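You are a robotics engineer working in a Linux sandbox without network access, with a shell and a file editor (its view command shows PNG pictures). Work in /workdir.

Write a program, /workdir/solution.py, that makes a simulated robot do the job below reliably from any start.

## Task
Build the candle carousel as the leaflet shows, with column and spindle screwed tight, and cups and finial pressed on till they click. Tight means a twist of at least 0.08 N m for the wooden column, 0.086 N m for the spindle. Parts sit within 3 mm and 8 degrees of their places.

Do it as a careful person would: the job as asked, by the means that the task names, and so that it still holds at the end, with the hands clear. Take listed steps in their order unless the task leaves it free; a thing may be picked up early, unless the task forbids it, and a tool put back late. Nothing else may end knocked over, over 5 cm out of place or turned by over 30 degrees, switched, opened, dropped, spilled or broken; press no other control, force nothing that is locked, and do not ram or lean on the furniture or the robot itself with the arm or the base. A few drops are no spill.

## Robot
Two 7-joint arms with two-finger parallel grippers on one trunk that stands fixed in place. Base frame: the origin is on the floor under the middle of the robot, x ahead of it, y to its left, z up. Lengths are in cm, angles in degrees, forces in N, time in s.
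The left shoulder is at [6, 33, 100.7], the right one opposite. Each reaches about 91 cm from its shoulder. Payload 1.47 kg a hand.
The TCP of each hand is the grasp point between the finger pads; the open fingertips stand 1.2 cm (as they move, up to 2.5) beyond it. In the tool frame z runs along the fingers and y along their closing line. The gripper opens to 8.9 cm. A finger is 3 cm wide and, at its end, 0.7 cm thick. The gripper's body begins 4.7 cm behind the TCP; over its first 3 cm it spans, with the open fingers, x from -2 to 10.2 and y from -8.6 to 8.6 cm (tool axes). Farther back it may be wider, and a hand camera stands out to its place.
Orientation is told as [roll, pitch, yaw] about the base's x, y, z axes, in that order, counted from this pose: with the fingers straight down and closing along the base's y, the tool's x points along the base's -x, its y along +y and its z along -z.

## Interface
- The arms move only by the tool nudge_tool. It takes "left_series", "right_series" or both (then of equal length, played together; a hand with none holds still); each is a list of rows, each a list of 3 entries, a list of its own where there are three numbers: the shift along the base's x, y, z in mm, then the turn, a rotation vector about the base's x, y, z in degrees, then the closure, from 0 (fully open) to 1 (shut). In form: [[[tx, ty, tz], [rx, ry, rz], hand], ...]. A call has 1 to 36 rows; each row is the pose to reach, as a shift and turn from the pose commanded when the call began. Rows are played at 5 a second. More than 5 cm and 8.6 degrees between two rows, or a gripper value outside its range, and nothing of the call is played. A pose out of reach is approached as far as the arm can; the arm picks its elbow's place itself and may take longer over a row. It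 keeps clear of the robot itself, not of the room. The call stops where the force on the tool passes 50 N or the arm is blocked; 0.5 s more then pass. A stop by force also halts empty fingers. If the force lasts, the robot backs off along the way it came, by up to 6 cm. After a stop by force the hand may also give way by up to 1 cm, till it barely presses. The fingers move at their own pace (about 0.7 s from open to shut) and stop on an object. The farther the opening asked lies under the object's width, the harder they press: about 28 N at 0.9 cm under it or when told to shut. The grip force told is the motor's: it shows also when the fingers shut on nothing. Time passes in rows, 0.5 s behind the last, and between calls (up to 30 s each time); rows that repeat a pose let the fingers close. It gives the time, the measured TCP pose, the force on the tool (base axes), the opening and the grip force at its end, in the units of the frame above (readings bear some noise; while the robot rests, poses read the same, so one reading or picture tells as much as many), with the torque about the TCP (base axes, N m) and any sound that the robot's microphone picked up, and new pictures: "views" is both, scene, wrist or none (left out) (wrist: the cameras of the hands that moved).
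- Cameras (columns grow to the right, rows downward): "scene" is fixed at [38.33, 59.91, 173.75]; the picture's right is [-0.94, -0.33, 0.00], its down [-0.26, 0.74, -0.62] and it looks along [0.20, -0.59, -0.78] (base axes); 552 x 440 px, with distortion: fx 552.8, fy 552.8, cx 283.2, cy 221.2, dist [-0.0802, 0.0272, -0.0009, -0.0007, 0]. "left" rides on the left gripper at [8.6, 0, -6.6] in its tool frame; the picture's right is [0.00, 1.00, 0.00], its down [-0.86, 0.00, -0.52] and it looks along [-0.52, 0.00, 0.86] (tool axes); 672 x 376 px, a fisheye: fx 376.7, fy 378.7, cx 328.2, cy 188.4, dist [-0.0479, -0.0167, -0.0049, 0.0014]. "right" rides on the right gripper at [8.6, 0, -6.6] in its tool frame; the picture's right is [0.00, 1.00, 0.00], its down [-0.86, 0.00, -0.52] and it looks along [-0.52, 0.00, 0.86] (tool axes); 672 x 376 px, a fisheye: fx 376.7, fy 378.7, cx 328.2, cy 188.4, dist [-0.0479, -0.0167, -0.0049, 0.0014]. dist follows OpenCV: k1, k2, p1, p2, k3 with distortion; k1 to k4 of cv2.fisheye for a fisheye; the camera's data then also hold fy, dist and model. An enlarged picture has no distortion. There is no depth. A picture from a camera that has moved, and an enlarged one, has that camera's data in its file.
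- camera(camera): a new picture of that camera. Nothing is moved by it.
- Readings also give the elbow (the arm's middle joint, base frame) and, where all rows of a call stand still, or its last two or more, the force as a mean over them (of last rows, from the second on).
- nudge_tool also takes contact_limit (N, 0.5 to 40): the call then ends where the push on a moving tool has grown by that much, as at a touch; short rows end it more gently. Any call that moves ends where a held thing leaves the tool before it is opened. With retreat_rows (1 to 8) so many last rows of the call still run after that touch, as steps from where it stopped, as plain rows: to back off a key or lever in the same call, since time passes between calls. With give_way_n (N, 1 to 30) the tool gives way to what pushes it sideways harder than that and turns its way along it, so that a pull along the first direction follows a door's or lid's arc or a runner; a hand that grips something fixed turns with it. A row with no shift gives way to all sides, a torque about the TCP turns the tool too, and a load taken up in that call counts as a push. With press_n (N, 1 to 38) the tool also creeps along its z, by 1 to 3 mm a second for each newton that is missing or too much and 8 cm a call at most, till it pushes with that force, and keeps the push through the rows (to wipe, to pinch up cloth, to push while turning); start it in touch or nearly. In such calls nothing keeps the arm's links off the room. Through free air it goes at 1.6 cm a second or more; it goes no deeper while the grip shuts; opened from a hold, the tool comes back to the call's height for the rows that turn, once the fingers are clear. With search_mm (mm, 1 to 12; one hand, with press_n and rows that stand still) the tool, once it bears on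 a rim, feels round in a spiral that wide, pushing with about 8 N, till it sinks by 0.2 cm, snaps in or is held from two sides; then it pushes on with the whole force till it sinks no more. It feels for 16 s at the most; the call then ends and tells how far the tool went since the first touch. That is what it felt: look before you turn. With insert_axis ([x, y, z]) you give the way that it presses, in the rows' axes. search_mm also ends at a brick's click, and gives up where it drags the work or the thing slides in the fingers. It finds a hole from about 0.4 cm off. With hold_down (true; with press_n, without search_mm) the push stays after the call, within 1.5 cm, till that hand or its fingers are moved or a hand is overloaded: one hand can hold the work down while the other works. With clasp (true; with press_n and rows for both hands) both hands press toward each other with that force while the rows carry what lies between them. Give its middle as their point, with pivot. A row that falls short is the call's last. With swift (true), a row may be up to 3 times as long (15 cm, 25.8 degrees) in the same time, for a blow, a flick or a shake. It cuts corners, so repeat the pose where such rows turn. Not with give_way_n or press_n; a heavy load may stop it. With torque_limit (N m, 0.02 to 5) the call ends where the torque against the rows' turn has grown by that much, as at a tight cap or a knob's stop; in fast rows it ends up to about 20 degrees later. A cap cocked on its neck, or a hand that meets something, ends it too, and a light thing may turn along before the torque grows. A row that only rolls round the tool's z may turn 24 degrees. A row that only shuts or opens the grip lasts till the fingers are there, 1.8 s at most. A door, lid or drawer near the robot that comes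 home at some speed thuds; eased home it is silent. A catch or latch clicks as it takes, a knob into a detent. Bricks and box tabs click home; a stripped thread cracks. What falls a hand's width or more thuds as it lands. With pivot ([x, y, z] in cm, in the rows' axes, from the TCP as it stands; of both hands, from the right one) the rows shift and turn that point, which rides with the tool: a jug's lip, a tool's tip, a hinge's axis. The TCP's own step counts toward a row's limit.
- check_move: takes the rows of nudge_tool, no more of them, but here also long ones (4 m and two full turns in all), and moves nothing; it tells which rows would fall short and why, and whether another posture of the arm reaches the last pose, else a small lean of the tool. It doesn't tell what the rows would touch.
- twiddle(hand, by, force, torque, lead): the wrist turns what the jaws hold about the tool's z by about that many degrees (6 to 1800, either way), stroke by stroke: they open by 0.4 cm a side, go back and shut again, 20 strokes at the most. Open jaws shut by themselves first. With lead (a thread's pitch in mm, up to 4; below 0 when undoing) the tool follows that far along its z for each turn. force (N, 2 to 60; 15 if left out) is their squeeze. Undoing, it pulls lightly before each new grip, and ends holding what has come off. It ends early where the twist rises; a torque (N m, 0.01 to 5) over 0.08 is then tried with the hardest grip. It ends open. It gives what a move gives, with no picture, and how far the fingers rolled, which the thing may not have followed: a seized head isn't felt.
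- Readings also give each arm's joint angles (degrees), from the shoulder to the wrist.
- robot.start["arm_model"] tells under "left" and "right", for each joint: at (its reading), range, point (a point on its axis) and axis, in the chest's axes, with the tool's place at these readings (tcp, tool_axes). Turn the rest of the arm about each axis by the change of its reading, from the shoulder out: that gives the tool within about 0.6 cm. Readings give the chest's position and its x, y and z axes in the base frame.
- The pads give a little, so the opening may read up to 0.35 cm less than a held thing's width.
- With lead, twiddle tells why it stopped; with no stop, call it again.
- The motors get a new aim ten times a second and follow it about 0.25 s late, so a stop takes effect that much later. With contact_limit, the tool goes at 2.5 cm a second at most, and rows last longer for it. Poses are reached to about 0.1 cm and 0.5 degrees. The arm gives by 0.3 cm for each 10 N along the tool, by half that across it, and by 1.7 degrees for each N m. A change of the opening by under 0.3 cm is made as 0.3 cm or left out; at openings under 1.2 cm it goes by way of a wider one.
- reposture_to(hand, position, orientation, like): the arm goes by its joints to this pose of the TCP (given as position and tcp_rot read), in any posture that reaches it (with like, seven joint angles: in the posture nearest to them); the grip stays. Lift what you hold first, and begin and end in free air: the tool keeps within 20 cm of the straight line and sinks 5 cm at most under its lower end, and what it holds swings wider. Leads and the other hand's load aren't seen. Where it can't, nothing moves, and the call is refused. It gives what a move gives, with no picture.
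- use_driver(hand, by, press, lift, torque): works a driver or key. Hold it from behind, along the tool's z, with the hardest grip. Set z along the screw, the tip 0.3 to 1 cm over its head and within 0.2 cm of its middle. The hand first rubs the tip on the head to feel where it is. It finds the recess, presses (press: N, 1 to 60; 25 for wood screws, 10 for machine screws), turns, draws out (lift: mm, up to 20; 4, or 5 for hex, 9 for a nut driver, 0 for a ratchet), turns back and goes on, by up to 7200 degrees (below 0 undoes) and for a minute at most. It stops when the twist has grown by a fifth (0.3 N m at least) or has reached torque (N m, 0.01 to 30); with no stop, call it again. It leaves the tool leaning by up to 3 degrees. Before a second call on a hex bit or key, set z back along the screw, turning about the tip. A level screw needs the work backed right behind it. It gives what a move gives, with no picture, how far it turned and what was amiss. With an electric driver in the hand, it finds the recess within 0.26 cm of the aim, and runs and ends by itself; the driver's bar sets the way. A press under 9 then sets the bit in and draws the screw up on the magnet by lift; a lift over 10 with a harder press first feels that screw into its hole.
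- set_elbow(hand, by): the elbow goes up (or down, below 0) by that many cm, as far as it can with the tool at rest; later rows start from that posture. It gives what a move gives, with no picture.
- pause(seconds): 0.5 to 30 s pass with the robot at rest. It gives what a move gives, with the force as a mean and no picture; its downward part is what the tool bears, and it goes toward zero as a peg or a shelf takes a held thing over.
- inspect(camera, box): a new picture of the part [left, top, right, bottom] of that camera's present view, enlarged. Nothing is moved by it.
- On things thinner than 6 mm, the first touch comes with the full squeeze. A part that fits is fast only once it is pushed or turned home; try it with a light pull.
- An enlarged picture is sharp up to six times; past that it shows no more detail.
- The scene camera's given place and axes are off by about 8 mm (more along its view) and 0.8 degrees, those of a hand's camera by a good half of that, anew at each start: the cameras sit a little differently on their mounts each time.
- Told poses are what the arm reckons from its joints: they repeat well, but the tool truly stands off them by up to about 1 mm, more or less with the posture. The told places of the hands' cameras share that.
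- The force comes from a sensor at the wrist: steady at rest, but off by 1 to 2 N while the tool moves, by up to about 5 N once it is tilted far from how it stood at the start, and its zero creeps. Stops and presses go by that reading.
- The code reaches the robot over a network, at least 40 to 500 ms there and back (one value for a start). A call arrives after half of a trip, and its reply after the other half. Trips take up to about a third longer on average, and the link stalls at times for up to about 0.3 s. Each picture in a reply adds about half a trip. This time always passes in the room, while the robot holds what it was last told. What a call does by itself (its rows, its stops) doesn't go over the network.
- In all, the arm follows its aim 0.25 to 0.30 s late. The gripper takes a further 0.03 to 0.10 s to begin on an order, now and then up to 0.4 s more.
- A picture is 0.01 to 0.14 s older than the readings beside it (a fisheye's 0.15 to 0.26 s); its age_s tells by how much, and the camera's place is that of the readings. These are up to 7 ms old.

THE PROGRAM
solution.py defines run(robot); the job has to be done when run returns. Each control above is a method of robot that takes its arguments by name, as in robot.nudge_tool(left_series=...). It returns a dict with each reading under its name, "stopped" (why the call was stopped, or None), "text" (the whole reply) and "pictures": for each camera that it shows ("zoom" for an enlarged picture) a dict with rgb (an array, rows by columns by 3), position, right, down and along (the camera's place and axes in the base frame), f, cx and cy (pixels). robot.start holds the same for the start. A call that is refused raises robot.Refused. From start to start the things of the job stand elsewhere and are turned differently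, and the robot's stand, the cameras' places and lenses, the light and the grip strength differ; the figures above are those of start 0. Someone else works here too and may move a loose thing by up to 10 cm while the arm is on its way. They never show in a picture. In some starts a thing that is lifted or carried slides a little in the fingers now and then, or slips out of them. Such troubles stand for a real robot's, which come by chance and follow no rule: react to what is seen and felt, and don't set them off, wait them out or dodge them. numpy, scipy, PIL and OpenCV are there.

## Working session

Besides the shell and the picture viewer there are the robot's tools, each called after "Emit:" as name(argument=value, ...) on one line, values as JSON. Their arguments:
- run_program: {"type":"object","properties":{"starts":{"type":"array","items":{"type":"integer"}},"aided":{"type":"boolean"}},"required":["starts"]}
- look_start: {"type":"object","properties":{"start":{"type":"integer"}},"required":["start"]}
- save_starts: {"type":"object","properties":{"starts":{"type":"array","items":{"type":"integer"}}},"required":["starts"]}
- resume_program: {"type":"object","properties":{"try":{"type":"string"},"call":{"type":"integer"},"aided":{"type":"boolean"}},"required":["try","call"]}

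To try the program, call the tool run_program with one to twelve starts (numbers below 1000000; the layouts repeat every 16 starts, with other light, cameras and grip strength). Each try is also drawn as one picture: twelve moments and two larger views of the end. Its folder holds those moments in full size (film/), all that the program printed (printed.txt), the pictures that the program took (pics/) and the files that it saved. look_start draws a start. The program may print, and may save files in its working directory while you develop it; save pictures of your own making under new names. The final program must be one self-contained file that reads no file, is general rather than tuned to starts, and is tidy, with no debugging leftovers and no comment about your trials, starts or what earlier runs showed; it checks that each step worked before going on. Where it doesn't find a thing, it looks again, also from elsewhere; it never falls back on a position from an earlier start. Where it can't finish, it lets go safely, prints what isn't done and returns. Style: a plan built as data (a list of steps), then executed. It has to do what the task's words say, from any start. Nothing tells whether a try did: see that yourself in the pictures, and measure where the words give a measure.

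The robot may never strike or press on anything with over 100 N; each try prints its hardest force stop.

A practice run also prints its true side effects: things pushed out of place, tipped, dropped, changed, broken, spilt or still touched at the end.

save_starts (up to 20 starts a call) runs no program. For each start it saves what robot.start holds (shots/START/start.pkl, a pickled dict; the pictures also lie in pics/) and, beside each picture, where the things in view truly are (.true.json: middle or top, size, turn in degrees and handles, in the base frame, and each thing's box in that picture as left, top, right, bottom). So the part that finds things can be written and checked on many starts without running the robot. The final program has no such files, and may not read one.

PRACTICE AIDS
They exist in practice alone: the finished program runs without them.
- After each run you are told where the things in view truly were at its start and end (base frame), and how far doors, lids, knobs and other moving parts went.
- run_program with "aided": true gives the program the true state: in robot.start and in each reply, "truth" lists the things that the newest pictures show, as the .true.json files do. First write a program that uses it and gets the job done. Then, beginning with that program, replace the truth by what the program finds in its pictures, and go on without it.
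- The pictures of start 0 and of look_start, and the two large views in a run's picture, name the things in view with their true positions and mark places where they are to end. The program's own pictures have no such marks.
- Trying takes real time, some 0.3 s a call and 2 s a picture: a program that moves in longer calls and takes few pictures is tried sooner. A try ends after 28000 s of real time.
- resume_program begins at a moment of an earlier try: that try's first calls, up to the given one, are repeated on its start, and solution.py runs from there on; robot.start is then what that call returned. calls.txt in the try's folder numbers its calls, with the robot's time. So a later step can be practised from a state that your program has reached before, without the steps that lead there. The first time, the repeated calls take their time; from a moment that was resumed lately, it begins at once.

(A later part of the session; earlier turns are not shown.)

```bash
cd /workdir && cat dev/src/70_build.py
```

```text
# ---------------------------------------------------------------- the work

TILTS = (0, 5, -5, 10, -10, 15, -15, 20, -20, 25, 30, 35, 40, 45, 50, 55, 60)
ATTEMPTS = 5
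TWIST = 0.14                    # N m, well over what counts as tight


class Builder(Bench):
    """The steps of the job."""

    def get_ready(self):
        for arm in self.arms.values():
            arm.unwind()

    def stand_back(self):
        for arm in self.arms.values():
            self.park(arm)

    # The base

    def free_site(self):
        """The place nearest to the work site that the base can be drawn to in a straight line."""
        here = self.base.at[:2]
        cloud = self.cloud(self.group(self.base))[:, :2] - here
        room = np.minimum(10.9, norm(cloud, axis=1) - 0.05)
        sites = [WORK_SITE + (dx, dy) for dx in np.arange(0, 20, 0.5) for dy in np.arange(-15, 5, 0.5)]
        for site in sorted(sites, key=lambda site: norm(site - WORK_SITE)):
            way = site - here
            along = np.clip(cloud @ way / max(way @ way, 1e-6), 0, 1)
            if (norm(cloud - np.outer(along, way), axis=1) > room).all():
                return site
        return here

    def draw_base_near(self, turn):
        """Takes the base by its stud to where both hands reach it, turning it by so much at the most."""
        base = self.base
        self.seek(base)
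        for _ in range(3):
            site = self.free_site()
            if norm(site - WORK_SITE) > norm(base.at[:2] - WORK_SITE) - 1.5 and not base.carrier:
                return
            yaw = bearing(base.pose[:3, 0])
            goal = upright((*site, TABLE), yaw + np.clip(wrap(WORK_YAW - yaw, BASE.repeat), -turn, turn))
            arm = self.take(base, [goal])
            start, end = arm.aim, goal @ inv(base.offset)
            end[2, 3] = start[2, 3]
            arm.move(shifted(start, 0.5 * UP), shifted(end, 0.5 * UP), end, pace=1.0)
            self.let_go(arm, None)
            base.astray, turn = True, 0
            self.seek(base)

    def calibrate(self, side):
        """Finds how the hand's camera truly sits, from views of the base."""
        arm = self.take_turn(side)
        views = [self.view_from(arm, apply(self.base.pose, (0, 0, 2)), 12, *way)
                 for way in ((34, 0, 30), (23, 70, 15), (23, 0, 0), (23, -70, 15))]
        mount, pose, miss = solve_mount(views, BASE.shape, self.base.pose)
        print("   mount", mount[:3, 3], turn_between(np.eye(4), mount), pose[:3, 3], bearing(pose[:3, 0]), miss)  #D
        if miss > 1.5 or abs(pose[2, 3] - TABLE) > 0.4:
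            raise Trouble(f"the {side} camera's views of the base disagree")
        arm.mount, self.base.pose = mount, pose

    # Taking a part

    def plan_grip(self, arm, thing, goals):
        """The ease and the pose on the part of the grip that best suits its place and one of the goals."""
        kind = thing.kind
        cloud, gap = self.cloud(self.group(thing)), kind.width + PLAY
        middle = (kind.grip[0], 0, min(kind.grip[1] + 1, kind.height))
        best = -np.inf, None
        for tilt in TILTS:
            cost = 0.04 * abs(tilt)
            if 4 * MARGINS[0] - cost < best[0]:
                continue
            picks = []
            for spin in kind.spins or range(0, 360, 15):
                pose = thing.pose @ grip_pose(kind, spin, tilt)
                if overhang(pose, thing) < 0:
                    picks.append((ease(arm, pose, gap, cloud, LOOK_HEIGHT + 1, apply(thing.pose, middle)), spin))
            for pick, spin in sorted(picks, reverse=True)[:4 if kind.repeat else 1]:
                if pick > -np.inf:
                    place, _ = self.best_goal(arm, thing, grip_pose(kind, spin, tilt), goals)
                    if pick + place - cost > best[0]:
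                        best = pick + place - cost, (spin, tilt)
        print("   plan", kind.name, round(best[0], 2), best[1])  #D
        return best[0], best[1] and grip_pose(kind, *best[1])

    def best_goal(self, arm, thing, grip, goals):
        kind = thing.kind
        cloud = self.cloud(self.group(thing))
        eases = [ease(arm, goal @ grip, kind.width + PLAY, cloud, kind.entry + HOVER + 1,
                      apply(goal, (0, 0, kind.entry + 1))) for goal in goals]
        return max(eases), goals[np.argmax(eases)]

    def grasp(self, arm, thing, grip):
        """Looks at the part from close by, comes down on it and shuts the fingers."""
        kind = thing.kind

        def missed(how):
            thing.root.astray = True
            return Trouble(f"the {kind.name} {how}")

        arm.opening = min(kind.width + 2.5, FULL_GAP)
        self.travel(arm, shifted(thing.pose @ grip, LOOK_HEIGHT * UP))
        view = arm.look(thing.cloud, 1.5)
        lean = 2.0 if thing.carrier else 0.0
        found = self.measure([view], self.group(thing), (0.8, 0.8, 0.4, lean, lean, min(kind.repeat, 5)))
        if not found.holds(0.45):
            raise missed("is not where it was")
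        thing.pose = found.pose
        goal = thing.pose @ grip
        arm.opening = kind.width + PLAY
        arm.move(shifted(goal, LOOK_HEIGHT * UP))
        if arm.move(goal, pace=0.5, contact_limit=6) or arm.pose[2, 3] < goal[2, 3] + 0.3:
            arm.set_fingers(0)
        if abs(arm.gap - kind.width) > 0.3:
            arm.set_fingers(kind.width + PLAY)
            arm.move(shifted(goal, LOOK_HEIGHT * UP), pace=1.0, settle=2)
            raise missed("did not come between the fingers")
        arm.held = thing
        thing.rest_on(arm, arm.pose @ inv(grip))

    def take(self, thing, goals):
        """Gives the arm that holds the part, after it has taken it with a grip that suits one of the goals."""
        if isinstance(thing.carrier, Arm):
            return self.take_turn(thing.carrier.side)
        for arm in sorted(self.arms.values(), key=lambda arm: arm.side != thing.kind.hand):
            _, grip = self.plan_grip(arm, thing, goals)
            if grip is not None:
                self.grasp(self.take_turn(arm.side), thing, grip)
                return arm
        raise Trouble(f"no hand can reach both the {thing.kind.name} and its place")

    def let_go(self, arm, carrier):
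        thing, arm.held = arm.held, None
        thing.rest_on(carrier)
        arm.set_fingers(thing.kind.width + PLAY)
        arm.move(shifted(arm.aim, LOOK_HEIGHT * UP), pace=1.0, settle=4)

    # Putting it in

    def free_seats(self, kind):
        """The seats for that kind that are still empty, each as (host, pose on the host)."""
        host_kind, offsets = SEATS[kind]
        taken = [thing.at for thing in self.every(kind) if thing.fitted]
        return [(host, offset) for host in self.every(host_kind) for offset in offsets
                if all(norm((host.pose @ offset)[:3, 3] - at) > 1.5 for at in taken)]

    def goals(self, kind, host, offset):
        """The poses in which a part fills its seat."""
        return [host.pose @ offset @ upright((0, 0, 0), yaw) for yaw in ([0] if kind is VANE else range(0, 360, 15))]

    def update_host(self, views, host, mouth, without):
        """Corrects the carousel's place by where the views show the host; mouth is the point that matters."""
        riders = [thing for thing in self.group(host) if thing is not without]
        firm = [thing for thing in riders if thing.kind not in (TREE, VANE)]
        spin = {BASE: 3, COLUMN: 15, HUB: 25}.get(host.kind, 0)
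        for span in (0.6, 2.0):
            found = self.measure(views, riders if host.kind is HUB else firm, (span, span, 0.3, 0, 0, spin),
                                 frame(mouth if host is self.base else host.at))
            if host.kind is HUB:
                screens = self.screens(riders) + [(VANE.shape.solids, found.pose @ vane.offset) for vane in riders[1:]]
                found = fit(views, [(HUB.shape, found.pose)], (0.2, 0.2, 0.3, 1, 1, 0.5), screens)
            if found.holds(0.45, 0.05):
                break
        else:
            raise Trouble(f"the {host.kind.name} can't be made out")
        seat = host.carrier.pose @ SEATS[HUB][1][0] if host.kind is HUB else host.pose
        self.base.pose = shifted(self.base.pose, (found.pose - seat)[:3, 3])
        host.pose = found.pose

    def update_held(self, arm):
        """Corrects how the held part sits in the fingers. Gives the view."""
        thing = arm.held
        view = arm.look(thing.cloud, 1.4)
        found = self.measure([view], [thing], (1.2, 0.15, 1.8, 0.5, 15, 0.5), arm.pose @ frame((0, 0, 1.5)))
        if not found.holds(0.5):
            raise Trouble(f"the {thing.kind.name} can't be made out in the fingers")
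        thing.pose = found.pose
        return view

    def line_up(self, arm, host, seat):
        """Brings the held part straight over its seat, by what the camera shows of both."""
        thing, kind = arm.held, arm.held.kind

        def hover():
            return shifted(host.pose @ seat, (kind.entry + HOVER) * UP) @ inv(thing.offset)

        back = 0 if kind is VANE else kind.shape.cloud[:, 0].max() + 0.3
        stand = shifted(hover(), polar(-back, bearing(hover()[:3, 0])))
        lift = lift_needed(arm, stand, kind.width, self.cloud([thing]), 0.5, [(kind.shape, thing.offset)])
        self.travel(arm, stand if lift <= 0 and arm.manages(stand) else hover())
        mouth = apply(host.pose @ seat, (0, 0, kind.entry))
        close = self.update_held(arm)
        wide = arm.look([mouth], 8 if host.kind is BASE else 4)
        self.update_host([wide, close], host, mouth, thing)
        arm.move(hover(), pace=1.0, settle=4)
        arm.move(hover())

    def set_in(self, arm, goal):
        """Lowers the held part into its seat, coaxing it where it catches on the rim."""
        thing, (low, high) = arm.held, arm.held.kind.proud

        def lower(force):
            arm.move(shifted(goal, -0.4 * UP) @ inv(thing.offset), pace=0.2, contact_limit=force)

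        for coax, argument in ((lower, 3), (lower, 4), (self.update_held, arm), (arm.feel_in, 3)):
            if thing.at[2] - goal[2, 3] > high:
                coax(argument)
                print("  ", coax.__name__[:2], round(thing.at[2] - goal[2, 3], 2))  #D
        arm.ease_off()
        if not low < thing.at[2] - goal[2, 3] < high + 0.05:
            arm.move(shifted(arm.aim, (thing.kind.entry + 1) * UP), pace=0.6, settle=2)
            raise Trouble(f"the {thing.kind.name} did not go in")

    def press_home(self, arm):
        """Pushes harder and harder till the click is heard."""
        for force in (7, 12, 17, 21, 25, 28, 31, 34, 34):
            arm.push(force)
            if arm.held.fast:
                arm.push(15)
                break
        arm.ease_off()
        print("   pressed", force)  #D

    def screw_tight(self, arm):
        thing, pose = arm.held, arm.held.pose
        straight = upright(thing.at) @ grip_pose(thing.kind, bearing(arm.pose[:3, 0]), 0)
        if norm(turn_between(arm.pose, straight)) > 1.5 or norm((straight - arm.pose)[:3, 3] * [1, 1, 0.3]) > 0.15:
            arm.set_fingers(thing.kind.width + PLAY)
            arm.move(straight, pace=0.5, settle=4)
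            arm.move(straight)
            thing.pose = pose
            arm.set_fingers(0)
        arm.opening = thing.kind.width + PLAY
        for _ in range(4):
            arm.command("twiddle", hand=arm.side, by=1800, lead=1.0, torque=TWIST)
            if "rose to the torque" in arm.reply["text"]:
                thing.fast = True
                break
        arm.roll_back()

    def check(self, arm, thing, seat):
        """Makes sure by a new picture that the part, let go, stands in its seat."""
        kind, host = thing.kind, thing.carrier
        view = arm.look(thing.cloud, 5 if host is self.base else 3)
        found = self.measure([view], [thing], (0.6, 0.6, 1.2, 7, 7, min(kind.repeat, 15)))
        if not found.holds(0.5):
            thing.rest_on(None)
            thing.astray = True
            raise Trouble(f"the {kind.name} is not in its seat")
        thing.pose = found.pose
        self.update_host([view], host, thing.at, thing)
        thing.pose = found.pose
        off, lean = (thing.offset - seat)[:3, 3], angle_between(thing.offset[:3, 2], UP)
        print("   ck", off, round(lean, 1), round(found.quality, 2))  #D
        if norm(off[:2]) > 0.45 or abs(off[2]) > 0.45 or lean > 7:
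            raise Trouble(f"the {kind.name} does not sit right")

    def add(self, kind, fasten):
        """Takes a part to a free seat, sets it in, fastens it if it has to be, and checks it."""
        thing = next(thing for thing in self.every(kind) if not thing.fitted)
        self.seek(self.base)
        self.seek(thing)
        host, seat = self.free_seats(kind)[0]
        resting = not isinstance(thing.carrier, Arm)
        if fasten and resting and norm(thing.at - (host.pose @ seat)[:3, 3]) < kind.proud[1] + 0.1:
            arm = self.take(thing, [thing.pose])
        else:
            arm = self.take(thing, self.goals(kind, host, seat))
            if resting:
                arm.move(shifted(arm.aim, 2.5 * UP), pace=0.6)
            seat = inv(host.pose) @ self.best_goal(arm, thing, inv(thing.offset), self.goals(kind, host, seat))[1]
            self.line_up(arm, host, seat)
            thing.fast = False
            self.set_in(arm, host.pose @ seat)
        if fasten:
            fasten(self, arm)
        self.let_go(arm, host)
        self.check(arm, thing, seat)
        if fasten and not thing.fast:
            raise Trouble(f"the {kind.name} is not fast yet")
        droop = frame(turn=(0, 2.7 if kind is VANE else 0, 0))
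        thing.offset, thing.fitted = upright(seat[:3, 3], bearing(thing.offset[:3, 0])) @ droop, True

    def do(self, step):
        """Does a step, trying anew from where things stand when it goes wrong. Tells whether it worked."""
        for _ in range(ATTEMPTS):
            try:
                step.action(self, *step.arguments)
                return True
            except Trouble as trouble:
                print(f"{step.name}: {trouble}")
        return False


@dataclass
class Step:
    name: str
    action: object
    arguments: tuple = ()


def add(count, kind, fasten=None):
    return [Step(kind.name + (f" {k + 1}" if count > 1 else ""), Builder.add, (kind, fasten)) for k in range(count)]


PLAN = [
    Step("arms to their places", Builder.get_ready),
    Step("find the base", Builder.survey, ("right", [BASE], MIDDLE)),
    Step("right camera", Builder.calibrate, ("right",)),
    Step("find the right side's parts", Builder.survey, ("right", [HOLDER, HUB, DISC, FINIAL], RIGHT_SIDE)),
    Step("left camera", Builder.calibrate, ("left",)),
    Step("find the left side's parts", Builder.survey, ("left", [RACK, TREE], LEFT_SIDE)),
    Step("base within reach", Builder.draw_base_near, (22,)),
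    *add(3, TREE),
    Step("base to the work site", Builder.draw_base_near, (0,)),
    *add(3, CUP, Builder.press_home),
    *add(1, COLUMN, Builder.screw_tight),
    *add(1, DISC),
    *add(1, SPINDLE, Builder.screw_tight),
    *add(3, CANDLE),
    *add(1, HUB),
    *add(6, VANE),
    *add(1, FINIAL, Builder.press_home),
    Step("hands clear", Builder.stand_back),
]


def carry_out(builder, steps):
    for number, step in enumerate(steps):
        if not builder.do(step):
            print("Not done:", ", ".join(step.name for step in steps[number:]))
            return


def run(robot):
    carry_out(Builder(robot), PLAN)
```

```bash
cd /workdir && cat dev/src/30_vision.py dev/src/35_spot.py
```

```text
# ---------------------------------------------------------------- vision

BINS = 12                       # edge directions that are told apart


class View:
    """An enlarged (pinhole) picture of a hand camera."""

    def __init__(self, picture, mount, gap):
        axes = np.array([picture["right"], picture["down"], picture["along"]]).T
        self.told = frame(picture["position"], Rotation.from_matrix(axes).as_matrix())
        self.remount(mount)
        self.tool = self.told @ inv(CAMERA)
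        self.fingers = hand_solids(round(gap, 1))[:9], self.tool
        self.f = picture["f"]
        self.centre = np.array([picture["cx"], picture["cy"]]) - 0.5
        self.rgb = np.asarray(picture["rgb"])
        self.size = np.array(self.rgb.shape[1::-1])
        self.tones = cv2.GaussianBlur(16 * np.sqrt(self.rgb.astype(np.float32) + 8), (0, 0), 1.0)
        gx, gy = (cv2.Sobel(self.tones, -1, *way, scale=0.125) for way in ((1, 0), (0, 1)))
        self.tensor = (gx * gx).sum(2), (gx * gy).sum(2), (gy * gy).sum(2)
        self.grain = 0.4 + float(np.median(np.sqrt(self.tensor[0] + self.tensor[2])[::4, ::4]))
        self.edge_maps = {}

    def remount(self, mount):
        self.pose = self.told @ mount
        self.eye = self.pose[:3, 3]

    def project(self, points):
        local = (points - self.eye) @ self.pose[:3, :3]
        return local[..., :2] / np.maximum(local[..., 2:], 0.1) * self.f + self.centre

    def shows(self, pixels):
        return ((pixels > 4) & (pixels < self.size - 5)).all(-1)

    def hides(self, points, screens):
        """Which points lie behind the fingers or the screens, each given as (solids, pose)."""
        ways = self.eye - points
        ways /= norm(ways, axis=1, keepdims=True)
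        hidden = np.zeros(len(points), bool)
        for solids, pose in [self.fingers, *screens]:
            hidden |= pierce(points, ways, solids, pose, 0.08) > 0.3
        return hidden

    def edges(self, spread):
        """For each direction, how surely an edge lies within so many pixels of each pixel."""
        if spread not in self.edge_maps:
            xx, xy, yy = self.tensor
            angles = np.arange(BINS) * np.pi / BINS
            slope = [np.sqrt(np.abs(xx * c * c + 2 * xy * c * s + yy * s * s))
                     for c, s in zip(np.cos(angles).tolist(), np.sin(angles).tolist())]
            disc = cv2.getStructuringElement(cv2.MORPH_ELLIPSE, (2 * spread + 1,) * 2)
            maps = []
            for k in range(BINS):
                excess = np.maximum(slope[k] - 2 * slope[k - BINS // 2] - self.grain, 0)
                sure = cv2.dilate(excess / (excess + 2 * self.grain), disc)
                maps.append(cv2.GaussianBlur(sure, (0, 0), 0.6 * spread))
            self.edge_maps = {spread: np.pad(maps, ((0, 0), (1, 1), (1, 1)))}
        return self.edge_maps[spread]

    def match(self, pixels, normals, reach):
        """The offset along each normal to the likeliest edge, and how sure that edge is."""
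        steps = np.arange(-reach - 2, reach + 3)
        lines = pixels[:, None] + steps[:, None] * normals[:, None]
        aside = (normals[:, ::-1] * [1, -1])[:, None]
        tones = sum(cv2.remap(self.tones, (lines + k * aside).astype(np.float32), None, cv2.INTER_LINEAR,
                              borderMode=cv2.BORDER_REPLICATE) for k in (-2, 0, 2)) / 3
        slope = norm(tones[:, 2:] - tones[:, :-2], axis=2) / 2
        before, peak, after = slope[:, :-2], slope[:, 1:-1], slope[:, 2:]
        excess = np.maximum(peak - 1.2 * self.grain, 0) * (peak >= before) * (peak > after)
        liking = np.sqrt(excess) * np.exp(-(steps[2:-2] / reach) ** 2)
        best = np.arange(len(pixels)), liking.argmax(1)
        bend = np.minimum(before[best] - 2 * peak[best] + after[best], -1e-6)
        fine = np.clip((before[best] - after[best]) / (2 * bend), -0.5, 0.5)
        return steps[2:-2][best[1]] + fine, np.minimum(excess[best] / self.grain, 1)


class Trace:
    """The edges that some bodies, each given as (shape, pose), would show in a view."""

    def __init__(self, view, bodies, screens=()):
        self.view = view
        rows, whole = [], 0.0
        for index, (shape, pose) in enumerate(bodies):
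            points, tangents, weights = shape.outline(apply(inv(pose), view.eye))
            whole += weights.sum()
            row = np.c_[apply(pose, points), tangents @ pose[:3, :3].T, weights]
            row = row[view.shows(view.project(row[:, :3]))]
            others = [(other.solids, at) for k, (other, at) in enumerate(bodies) if k != index]
            rows.append(row[~view.hides(row[:, :3], [*others, *screens])])
        rows = np.vstack(rows)
        self.points, self.tangents, self.weights = rows[:, :3], rows[:, 3:6], rows[:, 6]
        self.seen = self.weights.sum() / whole
        # The short ends of a long thing count for as much as its sides.
        normals = self.pixels()[1]
        spread = (normals.T * self.weights) @ normals / max(self.weights.sum(), 1) + 0.03 * np.eye(2)
        self.weights = self.weights * np.einsum("ni,ij,nj->n", normals, inv(spread), normals) / 2

    def pixels(self, motion=np.eye(4)):
        """Where the edge points are in the picture after a motion, and their normals there."""
        pixels = self.view.project(apply(motion, self.points))
        along = self.view.project(apply(motion, self.points + 0.01 * self.tangents)) - pixels
        return pixels, along[:, ::-1] * [1, -1] / np.maximum(norm(along, axis=1, keepdims=True), 1e-9)

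    def rates(self, axes, motion=np.eye(4)):
        """Pixels of travel for each cm along and each degree about the given axes."""
        points = apply(motion, self.points)
        ways = [*axes[:3, :3].T, *(np.radians(np.cross(a, points - axes[:3, 3])) for a in axes[:3, :3].T)]
        pixels = self.view.project(points)
        return np.stack([self.view.project(points + 0.01 * way) - pixels for way in ways], 2) * 100


@dataclass
class Fit:
    pose: np.ndarray
    quality: float              # share of the visible edges that the pictures bear out
    seen: float                 # share of the edges that is visible

    def holds(self, quality=0.55, seen=0.15):
        return self.quality >= quality and self.seen >= seen


def motion_of(axes, change):
    return axes @ frame(change[:3], change[3:]) @ inv(axes)


def sweep(trace, axes, span):
    """The best few changes of pose on a grid over the span, each as (score, change, the grid's step in pixels)."""
    thin = slice(None, None, 1 + len(trace.points) // 300)
    pixels, normals = (a[thin] for a in trace.pixels())
    rates = trace.rates(axes)[thin]
    across = np.abs(np.einsum("nij,ni->nj", rates, normals))
    travel = np.quantile(across, 0.95, axis=0) * span
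    step = next((s for s in (3, 4, 6, 8, 12, 16, 24) if np.prod(2 * np.round(travel / s) + 1) < 20000), 32)
    halves = np.round(travel / step).astype(int)
    cells = np.stack(np.meshgrid(*(np.arange(-n, n + 1) for n in halves), indexing="ij"), -1).reshape(-1, 6)
    changes = cells * span / np.maximum(halves, 1)
    maps = trace.view.edges(step // 2)
    bins = np.round(np.arctan2(normals[:, 1], normals[:, 0]) / np.pi * BINS).astype(int) % BINS
    scores = []
    for batch in np.array_split(changes, 1 + len(changes) // 2000):
        u, v = (np.clip(pixels[:, k] + batch @ rates[:, k].T + 1.5, 0, trace.view.size[k] + 1).astype(int)
                for k in (0, 1))
        scores.append(np.average(maps[bins, v, u], 1, trace.weights[thin]))
    scores = np.concatenate(scores) * (1 - 0.03 * norm(cells / np.maximum(halves, 1), axis=1))
    best = []
    while len(best) < 3 and scores.max() > 0:
        index = scores.argmax()
        best.append((scores[index], changes[index], step))
        scores[np.abs(cells - cells[index]).max(1) <= 2] = 0
    return best


def refine(traces, axes, span, change, reaches):
    """Draws traces, made at the given change of pose, onto the edges. Gives change and quality."""
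    undo = inv(motion_of(axes, change))
    prior = np.diag(4 / np.maximum(span, 1e-4) ** 2)
    quality = 0.0
    for reach in reaches:
        motion = motion_of(axes, change) @ undo
        rates, offsets, weights, slack = [], [], [], []
        for trace in traces:
            pixels, normals = trace.pixels(motion)
            offset, sure = trace.view.match(pixels, normals, reach)
            rates.append(np.einsum("nij,ni->nj", trace.rates(axes @ frame(change[:3]), motion), normals))
            offsets.append(offset)
            weights.append(sure * trace.weights)
            slack.append(0.8 + 0.015 * trace.view.f / norm(trace.points - trace.view.eye, axis=1))
        rates, offsets, weights, slack = (np.concatenate(a) for a in (rates, offsets, weights, slack))
        step = np.zeros(6)
        for _ in range(4):
            trust = weights / (1 + ((offsets - rates @ step) / (0.3 * reach)) ** 2) / reach ** 2
            step = np.linalg.solve((rates.T * trust) @ rates + prior,
                                   (rates.T * trust) @ offsets - prior @ change)
        change = change + step
        close = np.abs(offsets - rates @ step) < slack
        quality = weights[close].sum() / sum(trace.weights.sum() for trace in traces)
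    return change, quality


def fit(views, bodies, span, screens=(), axes=None):
    """Moves bodies as one, by up to span (3 cm and 3 degrees, in axes), to where the views show them."""
    pose, span = bodies[0][1], np.asarray(span, float)
    axes = frame(pose[:3, 3]) if axes is None else axes

    def traced(change):
        moved = [(shape, motion_of(axes, change) @ at) for shape, at in bodies]
        return [trace for trace in (Trace(view, moved, screens) for view in views) if len(trace.points) > 8]

    starts, sectors = [], int(np.ceil(span[5] / 8)) or 1
    for yaw in (2 * np.arange(sectors) + 1 - sectors) * span[5] / sectors:
        turned = np.array([0, 0, 0, 0, 0, yaw])
        for trace in traced(turned)[:1]:
            starts += [(score, change + turned, step)
                       for score, change, step in sweep(trace, axes, span / [1, 1, 1, 1, 1, sectors])]
    best = Fit(pose, 0.0, 0.0)
    for _, change, step in [(0, np.zeros(6), 6)] + sorted(starts, key=lambda start: -start[0])[:3]:
        quality = 0.0
        for reaches in ((step + 2, step // 2 + 3, 4), (4, 3, 3)):
            traces = traced(change)
            if traces:
                change, quality = refine(traces, axes, span, change, reaches)
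        if traces and quality > best.quality + 0.02:
            best = Fit(motion_of(axes, change) @ pose, quality, max(trace.seen for trace in traces))
        if best.quality > 0.88:
            break
    return best


CELL = 0.25                     # of the table's map


def colour_map(view, colour, z):
    """The table's area at height z: 1 where the view shows that colour, 0 where not, NaN where it can't tell."""
    xs, ys = (np.arange(low, high, CELL) for low, high in TABLE_AREA)
    points = np.stack(np.meshgrid(xs, ys, [z], indexing="ij"), -1)[:, :, 0]
    pixels = view.project(points)
    known = view.shows(pixels)
    known[known] = ~view.hides(points[known], ())
    logs = np.log(cv2.remap(cv2.GaussianBlur(view.rgb, (0, 0), 1.2), pixels.astype(np.float32), None,
                            cv2.INTER_LINEAR) + 4.0)
    red, blue = (tint - np.median(tint[known]) for tint in (logs[..., 0] - logs[..., 1], logs[..., 2] - logs[..., 1]))
    found = {"green": (red < -0.2) & (blue < -0.1),
             "red": (red > 0.55) & (blue > -0.3),
             "brass": (red > 0) & (blue < -0.55),
             "wood": (red > 0) & (red - blue > 0.22)}[colour]
    return np.where(known, found, np.nan)


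def footprint(bodies):
    """A filter that answers 1 to the bodies as seen from above, standing clear of their like."""
    corners = [apply(pose, solid.corners)[:, 1::-1] / CELL for shape, pose in bodies for solid in shape.solids]
    half = int(max(np.abs(c).max() for c in corners)) + 6
    inside = np.zeros((2 * half + 1,) * 2, np.uint8)
    for c in corners:
        cv2.fillConvexPoly(inside, cv2.convexHull(np.round(c + half).astype(np.int32)), 1)
    near, far = (cv2.dilate(inside, cv2.getStructuringElement(cv2.MORPH_ELLIPSE, (n, n))) for n in (3, 11))
    return inside / inside.sum() - (far - near) / (far - near).sum()


def spot(views, colour, rests, count):
    """The likeliest places for a thing of that colour. Each rest is its bodies, lying one way at the origin."""
    maps, peaks = {}, []
    for bodies in rests:
        z = round(float(apply(bodies[0][1], bodies[0][0].cloud)[:, 2].mean()))
        if z not in maps:
            layers = np.array([colour_map(view, colour, z) for view in views])
            maps[z] = np.nansum(layers, 0) / np.maximum(np.isfinite(layers).sum(0), 1)
        answer = cv2.filter2D(maps[z], -1, footprint(bodies), borderType=cv2.BORDER_CONSTANT)
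        for cell in np.argwhere((answer > 0.3) & (answer == cv2.dilate(answer, np.ones((9, 9))))):
            by = [*(cell * CELL + np.array(TABLE_AREA)[:, 0]), 0]
            peaks.append((answer[tuple(cell)], [(shape, shifted(pose, by)) for shape, pose in bodies]))
    kept = []
    for _, bodies in sorted(peaks, key=lambda peak: -peak[0]):
        pose = bodies[0][1]
        if all(norm(pose[:3, 3] - other[0][1][:3, 3]) > 2.5 or norm(turn_between(pose, other[0][1])) > 25
               for other in kept):
            kept.append(bodies)
        if len(kept) == count:
            break
    return kept


def solve_mount(views, shape, pose):
    """A hand camera's true pose on its mount, from views of a level thing; and the worst view's miss in pixels."""
    x = np.r_[np.zeros(6), pose[:3, 3], bearing(pose[:3, 0])]
    poses = [fit([view], [(shape, pose)], (2.5, 2.5, 2, 0, 0, 3)).pose for view in views]
    for _ in range(3):
        marks = []
        for view, seen in zip(views, poses):
            trace = Trace(view, [(shape, seen)])
            pixels, normals = trace.pixels()
            offsets, sure = view.match(pixels, normals, 3)
            good = sure > 0.5
            marks.append((apply(inv(seen), trace.points[good]),
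                          (pixels + offsets[:, None] * normals)[good], normals[good]))
        if min(len(points) for points, _, _ in marks) < 50:
            return np.eye(4), pose, np.inf

        def misses(x):
            for view, (points, pixels, normals) in zip(views, marks):
                view.remount(frame(x[:3], x[3:6]))
                yield ((view.project(apply(upright(x[6:9], x[9]), points)) - pixels) * normals).sum(1)

        x = least_squares(lambda x: np.concatenate([*misses(x), x[:6], np.full(100, 3 * (x[8] - TABLE))]),
                          x, loss="soft_l1", f_scale=0.5).x
        miss = max(np.median(np.abs(m)) for m in misses(x))
        poses = [fit([view], [(shape, upright(x[6:9], x[9]))], (0.2, 0.2, 0.2, 0, 0, 0.5)).pose for view in views]
    return frame(x[:3], x[3:6]), upright(x[6:9], x[9]), miss
```

```bash
cd /workdir && cat dev/src/40_arm.py dev/src/50_room.py dev/src/60_bench.py dev/shim.py; cat sm lg
```

```text
# ---------------------------------------------------------------- an arm

class Arm:
    """One arm: its motions, its fingers and its camera."""

    def __init__(self, robot, side):
        self.robot, self.side, self.shoulder = robot, side, SHOULDERS[side]
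        self.lens = robot.start["pictures"][side]
        self.mount = np.eye(4)
        self.bias = np.zeros(3)         # of the told TCP against the camera's told place
        self.take_in(robot.start)
        self.opening = FULL_GAP
        self.held = None

    def read(self, name):
        return np.array(self.reply[f"{self.side}_{name}"])

    def take_in(self, reply):
        self.reply = reply
        turn = Rotation.from_euler("xyz", self.read("tcp_rot"), degrees=True).as_matrix()
        self.pose = self.aim = frame(self.read("position") + self.bias, turn @ TOOL_DOWN)
        self.gap = float(self.read("finger_gap"))

    def azimuth(self, point):
        return bearing(np.asarray(point)[:2] - self.shoulder[:2])

    def wrist_turn(self, pose):
        """About how far the last joint stands from its middle."""
        return wrap(bearing(pose[:3, 1]) + 90 - self.azimuth(apply(pose, (0, 0, -24.7))))

    def wrist(self, pose):
        flange = apply(pose, (0, 0, -24.7))
        forearm = polar(0.85, self.azimuth(flange), -0.5)
        outward = forearm - (forearm @ pose[:3, 2]) * pose[:3, 2]
        return flange - 7.6 * outward / max(norm(outward), 0.1)

    def spare_reach(self, pose):
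        return 64.2 - norm(self.wrist(pose) - self.shoulder)

    def manages(self, pose):
        return self.spare_reach(pose) > 0 and abs(self.wrist_turn(pose)) < 140

    def command(self, name, **arguments):
        try:
            self.take_in(getattr(self.robot, name)(**arguments))
        except self.robot.Refused as refusal:
            raise Trouble(f"the robot refused a move: {refusal}") from None
        sounds = "".join(line for line in self.reply["text"].splitlines() if line.startswith("heard"))
        if self.held and ("snap" in sounds or "click" in sounds):
            self.held.fast = True
        if self.held and self.opening == 0 and (self.gap < 0.25 or "held thing" in str(self.reply["stopped"])):
            thing, self.held = self.held, None
            thing.rest_on(None)
            thing.astray = True
            raise Trouble(f"the {thing.kind.name} has slipped out of the {self.side} hand")

    def play(self, poses, **options):
        """Goes through the poses, one a row. Tells whether it went all the way."""
        for first in range(0, len(poses), 36):
            chunk = poses[first:first + 36]
            rows = [[(10 * (pose[:3, 3] - self.aim[:3, 3])).tolist(), turn_between(self.aim, pose).tolist(),
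                     float(np.clip(1 - self.opening / FULL_GAP, 0, 1))] for pose in chunk]
            self.command("nudge_tool", **{f"{self.side}_series": rows}, **options)
            if self.reply["stopped"] or "out of reach" in self.reply["text"]:
                return False
            if "press_n" not in options:
                self.aim = chunk[-1]
        return True

    def between(self, start, goal, share):
        """A pose on the way from start to goal that turns the wrist through its middle, not past its stops."""
        yaw = self.wrist_turn(goal) - self.wrist_turn(start)
        yaw += wrap(bearing(goal[:3, 1]) - bearing(start[:3, 1]) - yaw)
        rest = turn_between(start, upright((0, 0, 0), -yaw) @ goal)
        turn = upright((0, 0, 0), share * yaw) @ frame(turn=share * rest) @ start
        return frame(start[:3, 3] + share * (goal[:3, 3] - start[:3, 3]), turn[:3, :3])

    def line(self, start, goal, pace):
        turn = 10 * norm(turn_between(start, self.between(start, goal, 0.1)))
        count = int(np.ceil(max(norm(goal[:3, 3] - start[:3, 3]) / pace, turn / 7.5, 0.5)))
        return [self.between(start, goal, (k + 1) / count) for k in range(count)]

    def move(self, *goals, pace=3.0, settle=0, **options):
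        """Goes in straight lines, so many cm a row. Once settled, later moves count from where it truly is."""
        poses = [pose for a, b in zip([self.aim, *goals], goals) for pose in self.line(a, b, pace)]
        arrived = self.play(poses + poses[-1:] * settle, **options)
        if settle:
            self.aim = self.pose
        return arrived

    def feel_in(self, width):
        """Pushes lightly down, feeling round by so many mm for the way in."""
        self.play([self.aim] * 10, press_n=6, search_mm=width, insert_axis=[0, 0, -1])
        self.ease_off()

    def push(self, force):
        """One step toward pushing the held part straight down with that force, giving way sideways."""
        felt = self.read("wrist_force")
        out = self.pose[:3, 3] - self.shoulder
        sag = polar((7 - out[2]) / norm(out[:2]), bearing(out), 1)
        shift = 0.08 * (felt[2] - force) * sag + 0.018 * felt * [1, 1, 0]
        turn = np.clip(swing(self.held.pose[:3, 2], UP), -1.5, 1.5)
        self.play([shifted(about(self.aim[:3, 3], turn) @ self.aim, shift)] * 3)

    def ease_off(self):
        for _ in range(5):
            if self.read("wrist_force")[2] > 3:
                self.push(max(self.read("wrist_force")[2] - 15, 0))
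        self.aim = self.pose

    def roll_back(self):
        """Turns the wrist away from its stop."""
        turn = -self.read("joint angles")[6] / 2
        self.play([about(self.aim[:3, 3], share * turn * UP) @ self.aim for share in np.linspace(0.1, 1, 12)])

    def set_fingers(self, opening):
        self.opening = opening
        self.play([self.aim] * 2)

    def pixel(self, ray):
        """Where a ray (x and y over z, in the camera's axes) meets the fisheye's picture."""
        angle = np.arctan(norm(ray))
        bent = angle * (1 + sum(k * angle ** (2 * n + 2) for n, k in enumerate(self.lens["dist"])))
        scale = np.array([self.lens["f"], self.lens["fy"]]) * bent / max(norm(ray), 1e-9)
        return [self.lens["cx"], self.lens["cy"]] + scale * ray

    def look(self, points, margin):
        """An enlarged picture that shows the points with a margin around them."""
        local = apply(inv(self.pose @ CAMERA @ self.mount), points)
        depth = np.maximum(local[:, 2:], 1.0)
        low = np.clip(((local[:, :2] - margin) / depth).min(0), -0.8, 0.5)
        high = np.clip(((local[:, :2] + margin) / depth).max(0), -0.5, 0.8)
        middle, half = np.clip((low + high) / 2, -0.5, 0.5), max((high - low).max() / 2, 0.16)
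        left, right = (self.pixel(middle + [side * half, 0]) for side in (-1, 1))
        height, width = np.shape(self.lens["rgb"])[:2]
        row = int(np.clip((left[1] + right[1] + 2 * self.pixel(middle)[1]) / 4, 10, height - 10))
        part = [int(max(left[0], 0)), row - 10, int(min(right[0], width)), row + 10]
        view = View(self.robot.inspect(camera=self.side, box=part)["pictures"]["zoom"], self.mount, self.gap)
        self.bias += 0.3 * np.clip((view.tool - self.pose)[:3, 3], -0.1, 0.1)
        self.pose = self.aim = view.tool
        return view

    def viewpoint(self, point, distance, turn, tilt):
        """A pose from which the camera has the point ahead, clear of the fingers; it leans as its reach demands."""
        azimuth = self.azimuth(point)
        axes = attitude(azimuth + turn, tilt)
        sight = axes @ CAMERA[:3, :3] @ [0, -0.1, 0.995]
        pose = frame(point - distance * sight - axes @ CAMERA[:3, 3], axes)
        for lean in range(0, 50, 2):
            leaning = about(point, polar(lean, azimuth - 90)) @ pose
            if self.spare_reach(leaning) > 1.5:
                return leaning
        raise Trouble(f"the {self.side} camera can't get near enough")

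    def park_pose(self):
        heading = 12 * np.sign(self.shoulder[1])
        return frame(self.shoulder + polar(54, heading, 3), attitude(heading, 0))

    def unwind(self):
        """Takes the posture with the elbow up and the wrist in its middle, at the parking pose."""
        pose = self.park_pose()
        angles = Rotation.from_matrix(pose[:3, :3] @ TOOL_DOWN).as_euler("xyz", degrees=True)
        self.command("reposture_to", hand=self.side, position=pose[:3, 3].tolist(), orientation=angles.tolist(),
                     like=[-12, 10, 0, 100, 0, 80, 0])

    def is_wound(self):
        joints = self.read("joint angles")
        return max(abs(joints[0]), abs(joints[2]), abs(joints[4])) > 95


# ---------------------------------------------------------------- keeping clear

WRIST_LINK = [Solid([*product((-3.8, 3.8), (-3.8, 3.8), [-18]), *product((-3.8, 12), (-5.5, 5.5), (-21.3, -29))])]
MARGINS = (1.2, 0.7, 0.3)       # from roomy to tight
HEADROOM = 1.5                  # a part may slide down in the fingers on its way
PLAY = 1.3                      # the fingers come and go this much wider than the part
LOOK_HEIGHT = 4.0               # the last look at a part is from this far above the grip
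HOVER = 1.8                     # a carried part waits this far above its seat's mouth


def lift_needed(arm, pose, gap, cloud, margin, load=()):
    """How far a hand with its load, given as bodies in the tool's frame, must rise to be above the cloud."""
    solids = hand_solids(round(gap, 1))
    toward = (arm.wrist(pose) - apply(pose, (0, 0, -24.7))) / 7.6
    link = frame(pose[:3, 3], np.array([toward, np.cross(pose[:3, 2], toward), pose[:3, 2]]).T)
    groups = [(solids, pose), (WRIST_LINK, link), *((shape.solids, pose @ at) for shape, at in load)]
    cloud = cloud[norm(cloud[:, :2] - pose[:2, 3], axis=1) < 16 + 25 * norm(pose[:2, 2])]
    lowest = min(apply(at, solid.corners)[:, 2].min() for group, at in groups[:2] for solid in group)
    return max(TABLE + 0.03 - lowest, *(pierce(cloud, -UP, group, at, margin).max(initial=0) for group, at in groups))


def ease(arm, pose, gap, cloud, rise, target, load=()):
    """How good a pose is to come down to from so far above, looking at the target; -inf if it can't be done."""
    above = shifted(pose, rise * UP)
    if not (arm.manages(pose) and arm.manages(above)):
        return -np.inf
    room = next((margin for margin in MARGINS if lift_needed(arm, pose, gap, cloud, margin, load) <= 0), -np.inf)
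    sight = apply(above, CAMERA[:3, 3]) - target
    along = np.clip((cloud - target) @ sight / (sight @ sight), 0.2, 1)
    blocked = (norm(cloud - target - np.outer(along, sight), axis=1) < 0.9).any()
    stretch = max(0.0, 1.5 - arm.spare_reach(above))
    return 2 * room - 0.8 * blocked - 0.4 * stretch - 0.6 * (arm.wrist_turn(pose) / 120) ** 2


def overhang(pose, thing):
    """How far the camera reaches into a slope that rises just behind the thing, where the leaflet may lean."""
    corners = apply(pose, hand_solids(FULL_GAP)[-1].corners)
    foot = max(81.0, thing.cloud[:, 0].max() + 1)
    return (corners[:, 0] - foot - 0.5 * (corners[:, 2] - TABLE)).max()


def route(arm, goal, cloud, load):
    """Poses that take the hand to the goal, over or around what stands in the way."""
    gap = max(arm.gap, arm.opening)

    def over(stops, margin):
        poses = stops[:1] + [pose for a, b in zip(stops, stops[1:]) for pose in arm.line(a, b, 1.5)]
        heights = np.array([pose[2, 3] + lift_needed(arm, pose, gap, cloud + HEADROOM * UP, margin, load)
                            for pose in poses])
        raised = np.where(heights > [pose[2, 3] for pose in poses], heights, 0)
        heights = np.max([heights, np.r_[raised[1:], 0], np.r_[0, raised[:-1]]], axis=0)
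        heights = np.minimum(np.maximum.accumulate(heights), np.maximum.accumulate(heights[::-1])[::-1])
        poses = [shifted(pose, (z - pose[2, 3]) * UP) for pose, z in zip(poses, heights)]
        poses = [stops[0], *poses, goal]
        length = norm(np.diff([pose[:3, 3] for pose in poses], axis=0), axis=1).sum()
        return (length if all(arm.spare_reach(pose) > -0.3 for pose in poses[1:]) else np.inf), poses

    start = arm.aim
    for margin in (1.2, 0.6, 0.25):
        routes = [over([start, goal], margin)]
        if routes[0][0] > norm(goal[:3, 3] - start[:3, 3]) + 25:
            routes += [over([start, shifted(end, polar(9, angle)), goal], margin)
                       for end in (start, goal) for angle in range(0, 360, 45)]
        length, poses = min(routes, key=lambda found: found[0])
        if length < np.inf:
            return poses[1:]
    raise Trouble(f"the {arm.side} hand finds no free way")


# ---------------------------------------------------------------- the bench

class Bench:
    """What is known of the things on the table, and the looking and travelling among them."""

    def __init__(self, robot):
        self.arms = {side: Arm(robot, side) for side in SHOULDERS}
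        self.things = []
        for kind in (BASE, HOLDER, HUB, DISC, FINIAL, RACK, TREE, TREE, TREE):
            thing = Thing(kind, np.eye(4))
            self.things += [thing] + [Thing(part, slot, thing) for part, slot in SLOTS.get(kind, ())]
        self.base = self.things[0]

    def every(self, kind):
        return [thing for thing in self.things if thing.kind is kind]

    def group(self, thing):
        """The thing and all that it carries."""
        return [thing] + [other for other in self.things if other.rides_on(thing)]

    def known(self, without=()):
        return [thing for thing in self.things if not thing.root.astray and thing not in without]

    def cloud(self, without=()):
        return np.vstack([np.zeros((0, 3))] + [thing.cloud for thing in self.known(without)])

    def screens(self, without=()):
        return [(thing.kind.shape.solids, thing.pose) for thing in self.known(without)]

    # Getting about

    def take_turn(self, side):
        """The arm of that side, once the other one is out of its way."""
        for arm in self.arms.values():
            if arm.side != side or arm.is_wound():
                self.park(arm)
        return self.arms[side]

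    def park(self, arm):
        if norm(arm.pose[:3, 3] - arm.park_pose()[:3, 3]) > 2:
            self.travel(arm, arm.park_pose(), settle=0)
        if arm.is_wound():
            arm.unwind()

    def travel(self, arm, goal, settle=4):
        """Takes the hand to the goal, high enough to clear a loose part that someone has shifted."""
        carried = self.group(arm.held) if arm.held else []
        load = [(thing.kind.shape, inv(arm.pose) @ thing.pose) for thing in carried]
        clouds = [self.cloud(carried)]
        for thing in self.things:
            if thing.root.astray or thing.carrier is None and thing.kind in SEATS:
                top = min(thing.cloud[:, 2].max(), np.inf if thing.carrier else TABLE + thing.kind.height)
                clouds += [ring(radius, top - HEADROOM, 3 * radius + 1, thing.at) for radius in range(0, 13, 2)]
        if not arm.move(*route(arm, goal, np.vstack(clouds), load), settle=settle):
            raise Trouble(f"the {arm.side} hand was held up on its way")

    # Finding things

    def measure(self, views, things, span, axes=None):
        """Fits things, as one body, to the views."""
        return fit(views, [thing.body for thing in things], span, self.screens(things), axes)

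    def view_from(self, arm, point, margin, distance=36, turn=0, tilt=20):
        arm.opening = 0 if arm.held else FULL_GAP
        for back in range(0, 20, 4):
            pose = arm.viewpoint(np.asarray(point, float), distance + back, turn, tilt)
            load = [(arm.held.kind.shape, arm.held.offset)] if arm.held else []
            if lift_needed(arm, pose, FULL_GAP, self.cloud([arm.held]), 2.5, load) <= 0:
                self.travel(arm, pose, settle=5)
                return arm.look([point], margin)
        raise Trouble(f"the {arm.side} camera finds no room")

    def detect(self, views, thing, count):
        """Poses of such a thing standing free on the table: those that two views show, and those that one does."""
        kind, screens, cloud = thing.kind, self.screens(), self.cloud()
        riders = [(rider.kind.shape, inv(thing.pose) @ rider.pose) for rider in self.group(thing)]
        rests = [[(shape, upright(TABLE * UP, bearing(thing.pose[:3, 0]) + yaw) @ at) for shape, at in riders]
                 for yaw in (np.arange(0, kind.repeat, 10) if kind in SLOTS else [0])]
        slack = 2.0 if kind is BASE else 0.4
        least = 0.3 if kind is FINIAL else 0.45
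        sure, unsure = [], []
        for bodies in spot(views, kind.colour, rests, count + 8):
            at = bodies[0][1][:3, 3]
            if (norm(cloud - at - UP, axis=1) < 1.5).any():
                continue
            near = sorted(views, key=lambda view: norm(view.project(at) - view.size / 2))[:2]
            first = fit(near[:1], bodies, (1.5, 1.5, slack, 0, 0, 8 if kind in SLOTS else kind.repeat / 2), screens)
            if not first.holds(least + 0.07, 0.3) or abs(first.pose[2, 3] - TABLE) > 1.5 * slack:
                continue
            bodies = [(shape, first.pose @ inv(bodies[0][1]) @ pose) for shape, pose in bodies]
            second = fit(near[1:], bodies, (slack, slack, 0.1, 0, 0, min(kind.repeat, 2)), screens)
            print("   detect", kind.name, first.pose[:3, 3].round(2), (second.pose - first.pose)[:3, 3].round(2), round(first.quality, 2), round(first.seen, 2), round(second.quality, 2), round(second.seen, 2))  #D
            if second.seen < 0.1:
                unsure.append(first.pose)
            elif second.quality > least and norm((first.pose - second.pose)[:, 3]) < 1.5 * slack:
                sure.append(first)
        poses = []
        for found in sorted(sure, key=lambda found: -found.quality):
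            if all(norm((found.pose - pose)[:, 3]) > 2 for pose in poses):
                poses.append(found.pose)
        return poses[:count], unsure

    def survey(self, side, kinds, lookouts):
        """Looks over the table, from more places if need be, for the things of these kinds that are astray."""
        def strays(*kinds):
            return [thing for thing in self.things if thing.astray and thing.kind in kinds]

        arm = self.take_turn(side)
        lookouts, views = list(lookouts), []
        while strays(*kinds) and lookouts and len(views) < 8:
            views.append(self.view_from(arm, (*lookouts.pop(0), TABLE), 23))
            for things in filter(None, map(strays, kinds)) if len(views) > 1 else ():
                poses, unsure = self.detect(views, things[0], len(things))
                for thing, pose in zip(things, poses):
                    thing.pose, thing.astray = shifted(pose, (TABLE - pose[2, 3]) * UP), False
                if len(poses) < len(things):
                    lookouts[:0] = [pose[:2, 3] for pose in unsure[:1]]
        if strays(*kinds):
            raise Trouble("not found: " + ", ".join(thing.kind.name for thing in strays(*kinds)))

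    def seek(self, thing):
        """Looks for a thing all round the place where it was last."""
        if thing.root.astray:
            around = [thing.root.at[:2] + way for way in ((0, -5), (0, 5), (8, 0), (-6, -14), (-6, 14))]
            self.survey(thing.kind.hand, [thing.root.kind], around)




import pickle as _pk, time as _tm, re as _re
np.set_printoptions(precision=2, suppress=True, linewidth=170)
class _Spy:
    def __init__(s, r): s.r = r; s.start = r.start; s.Refused = r.Refused; s.n = globals().get('_CALL0', 0); s.z = 0
    def __getattr__(s, name):
        def call(**a):
            r = getattr(s.r, name)(**a); s.n += 1
            if name == 'inspect':
                r['pictures']['zoom']['id'] = s.z; _TRUTH[s.z] = r.get('truth'); s.z += 1
                return r
            k = a.get('hand') or ('left' if 'left_series' in a else 'right')
            if k + '_position' in r:
                extra = [x.replace(' hand): the force on the tool changed by as much as was asked', ' touch').replace("; the commanded pose now lies on the row's line, as far along as the tool got", '')[:330] for x in r['text'].split('\n') if not x.startswith(('left_', 'right_', 'chest', 'time_s', 'pictures', 'left joints', 'right joints'))]
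                o = {x: (len(y) if x.endswith('series') else y) for x, y in a.items() if x not in ('hand', 'like', 'position', 'orientation')}
                print(f'  #{s.n}', name[:5], *[f'{x[:7]}={y}' for x, y in o.items()], 't', r['time_s'], r[k + '_position'], r[k + '_tcp_rot'], 'F', r[k + '_wrist_force'], 'T', r[k + '_ft_torque'], 'g', r[k + '_finger_gap'], *extra, 'q', [round(x) for x in r[k + '_joint angles']])
            return r
        return call
_FITS = []; _TRUTH = {}
_NAMES = {'base': 'carousel base', 'tree': 'wooden tree', 'cup': 'candle cup', 'column': 'carousel column', 'disc': 'scalloped disc', 'spindle': 'spindle', 'candle': 'slim candle', 'hub': 'vane hub', 'vane': 'vane', 'finial': 'finial'}
def _true(views, name, pose):
    L = _TRUTH.get(views[0].id) or []
    L = L.get('things', []) if isinstance(L, dict) else L
    L = [t for t in L if name in _NAMES and t['name'].endswith(_NAMES[name]) and 'centre' in t]
    if not L: return ''
    c = _KINDS[name].shape.cloud; mid = apply(pose, (c.max(0) + c.min(0)) / 2)
    t = min(L, key=lambda t: norm(t['centre'] - mid))
    return '' if norm(t['centre'] - mid) > 3 else f"TRUE dxy {(mid - t['centre'])[:2]} z {t['foot_top_z']} yaw {t['yaw']} tilt {t['tilt']}"

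_fit0, _vinit = fit, View.__init__
def _vi(s, picture, mount, gap):
    _vinit(s, picture, mount, gap); s.id = picture.get('id'); s.gap0 = gap
View.__init__ = _vi
_KINDS = {k.name: k for k in list(globals().values()) if isinstance(k, Kind)}
def _nm(o): return next((n for n, k in _KINDS.items() if k.shape is o or k.shape.solids is o), None)
def fit(views, bodies, span, screens=(), axes=None):
    f = _fit0(views, bodies, span, screens, axes)
    _FITS.append(dict(views=[(v.id, inv(v.told) @ v.pose, v.gap0) for v in views], bodies=[(_nm(a), b) for a, b in bodies], span=span, screens=[(_nm(a), b) for a, b in screens], axes=axes, out=(f.pose, f.quality, f.seen)))
    ax = np.eye(3) if axes is None else axes[:3, :3]
    if not _QUIET: print(f'    fit{len(_FITS) - 1} v{[v.id for v in views]}', _nm(bodies[0][0]), f.pose[:3, 3], 'd', (f.pose - bodies[0][1])[:3, 3] @ ax, (turn_between(bodies[0][1], f.pose) @ ax).round(1), 'q %.2f seen %.2f' % (f.quality, f.seen), _true(views, _nm(bodies[0][0]), f.pose))
    return f
_QUIET = []
_det0, _look0 = Bench.detect, Arm.look
def _det(s, *a, **k):
    _QUIET.append(1)
    try: return _det0(s, *a, **k)
    finally: _QUIET.pop()
Bench.detect = _det
def _look(s, *a, **k):
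    aim, read = s.aim, s.pose
    v = _look0(s, *a, **k)
    if norm((v.tool - aim)[:3, 3]) > 0.2: print(f'    look v{v.id} cam-aim', (v.tool - aim)[:3, 3], turn_between(aim, v.tool))
    return v
Arm.look = _look
def _dump(b):
    ix = lambda c: None if c is None else c.side if isinstance(c, Arm) else b.things.index(c)
    return dict(things=[(t.kind.name, ix(t.carrier), {k: v for k, v in vars(t).items() if k not in ('kind', 'carrier')}) for t in b.things],
                arms={k: (a.mount, a.opening, ix(a.held), {x: (np.zeros((376, 672, 0)) if x == 'rgb' else y) for x, y in a.lens.items()}) for k, a in b.arms.items()})
def _load(robot, st):
    robot.start['pictures'] = {k: v[3] for k, v in st['arms'].items()}
    b = Builder(robot); b.things = []
    for n, c, v in st['things']:
        t = Thing(_KINDS[n], None); t.astray = False; vars(t).update(v); b.things.append(t)
    for t, (n, c, v) in zip(b.things, st['things']):
        t.carrier = None if c is None else b.arms[c] if isinstance(c, str) else b.things[c]
    for k, (m, o, h, _) in st['arms'].items():
        a = b.arms[k]; a.mount, a.opening, a.held = m, o, None if h is None else b.things[h]
    b.base = b.things[0]
    for t, (n, c, v) in zip(b.things, st['things']):
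        if 'fitted' not in v: t.fitted = t.rides_on(b.base)
    return b
_run0 = run
_STATES = {}
def run(robot):
    spy = _Spy(robot); t0 = _tm.time()
    do0 = Builder.do
    def do(s, step):
        i = next((i for i, x in enumerate(PLAN) if x is step), -1)
        _STATES[i] = dict(_dump(s), call=spy.n)
        print(f'== step {i} {step.name} call {spy.n} real {_tm.time() - t0:.0f} cpu {_tm.process_time():.0f}')
        return do0(s, step)
    Builder.do = do
    try:
        _main(spy) if '_main' in globals() else _run0(spy)
    finally:
        for c in ('left', 'right', 'scene'): _TRUTH['end' + c] = robot.camera(camera=c).get('truth')
        _pk.dump(dict(fits=_FITS, states=_STATES, truth=_TRUTH), open('dump.pkl', 'wb'))
        print(f'== end real {_tm.time() - t0:.0f} cpu {_tm.process_time():.0f} pics {spy.z}', '\n' + ' ' * 3000)
#!/usr/bin/env python3
# one line per step
import sys,glob,re
for a in sys.argv[1:]:
  for d in sorted(glob.glob('/workdir/runs/'+a)):
    print('#####',d.split('/')[-1],end='')
    for l in open(d+'/printed.txt'):
        l=re.sub(r' +',' ',l.strip()).replace('[ ','[').replace(' ]',']').replace(', ',',')
        if l.startswith('== step'): print('\n'+re.sub(r' real.*','',l[8:]).replace('call ','#'),end=':')
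        elif l.startswith('== end'): print('\n'+l)
        elif l.startswith('plan'): print(' '+' '.join(l.split()[2:]),end='')
        elif l.startswith('#'):
            m=re.search(r'heard: \w+',l)
            if m: print(' <'+m.group(0)[7:]+'>',end='')
            m=re.search(r'rolled: (\d+)',l)
            if m: print(' tw'+m.group(1),end='')
            if 'out of reach' in l: print(' OOR',end='')
            if 'held thing' in l: print(' LEFT',end='')
        elif l and not l.startswith(('fit','detect','look','mount')): print(' '+l[:150],end='')
#!/bin/bash
# lg run [from-pattern] [width]
d=$(ls -d /workdir/runs/$1 | tail -1); grep -v '^ *$' $d/printed.txt | sed -n "/${2:-.}/,\$p" | sed 's/, /,/g; s/  */ /g; s/\[ /[/g; s/ \]/]/g' | cut -c1-${3:-220}
```

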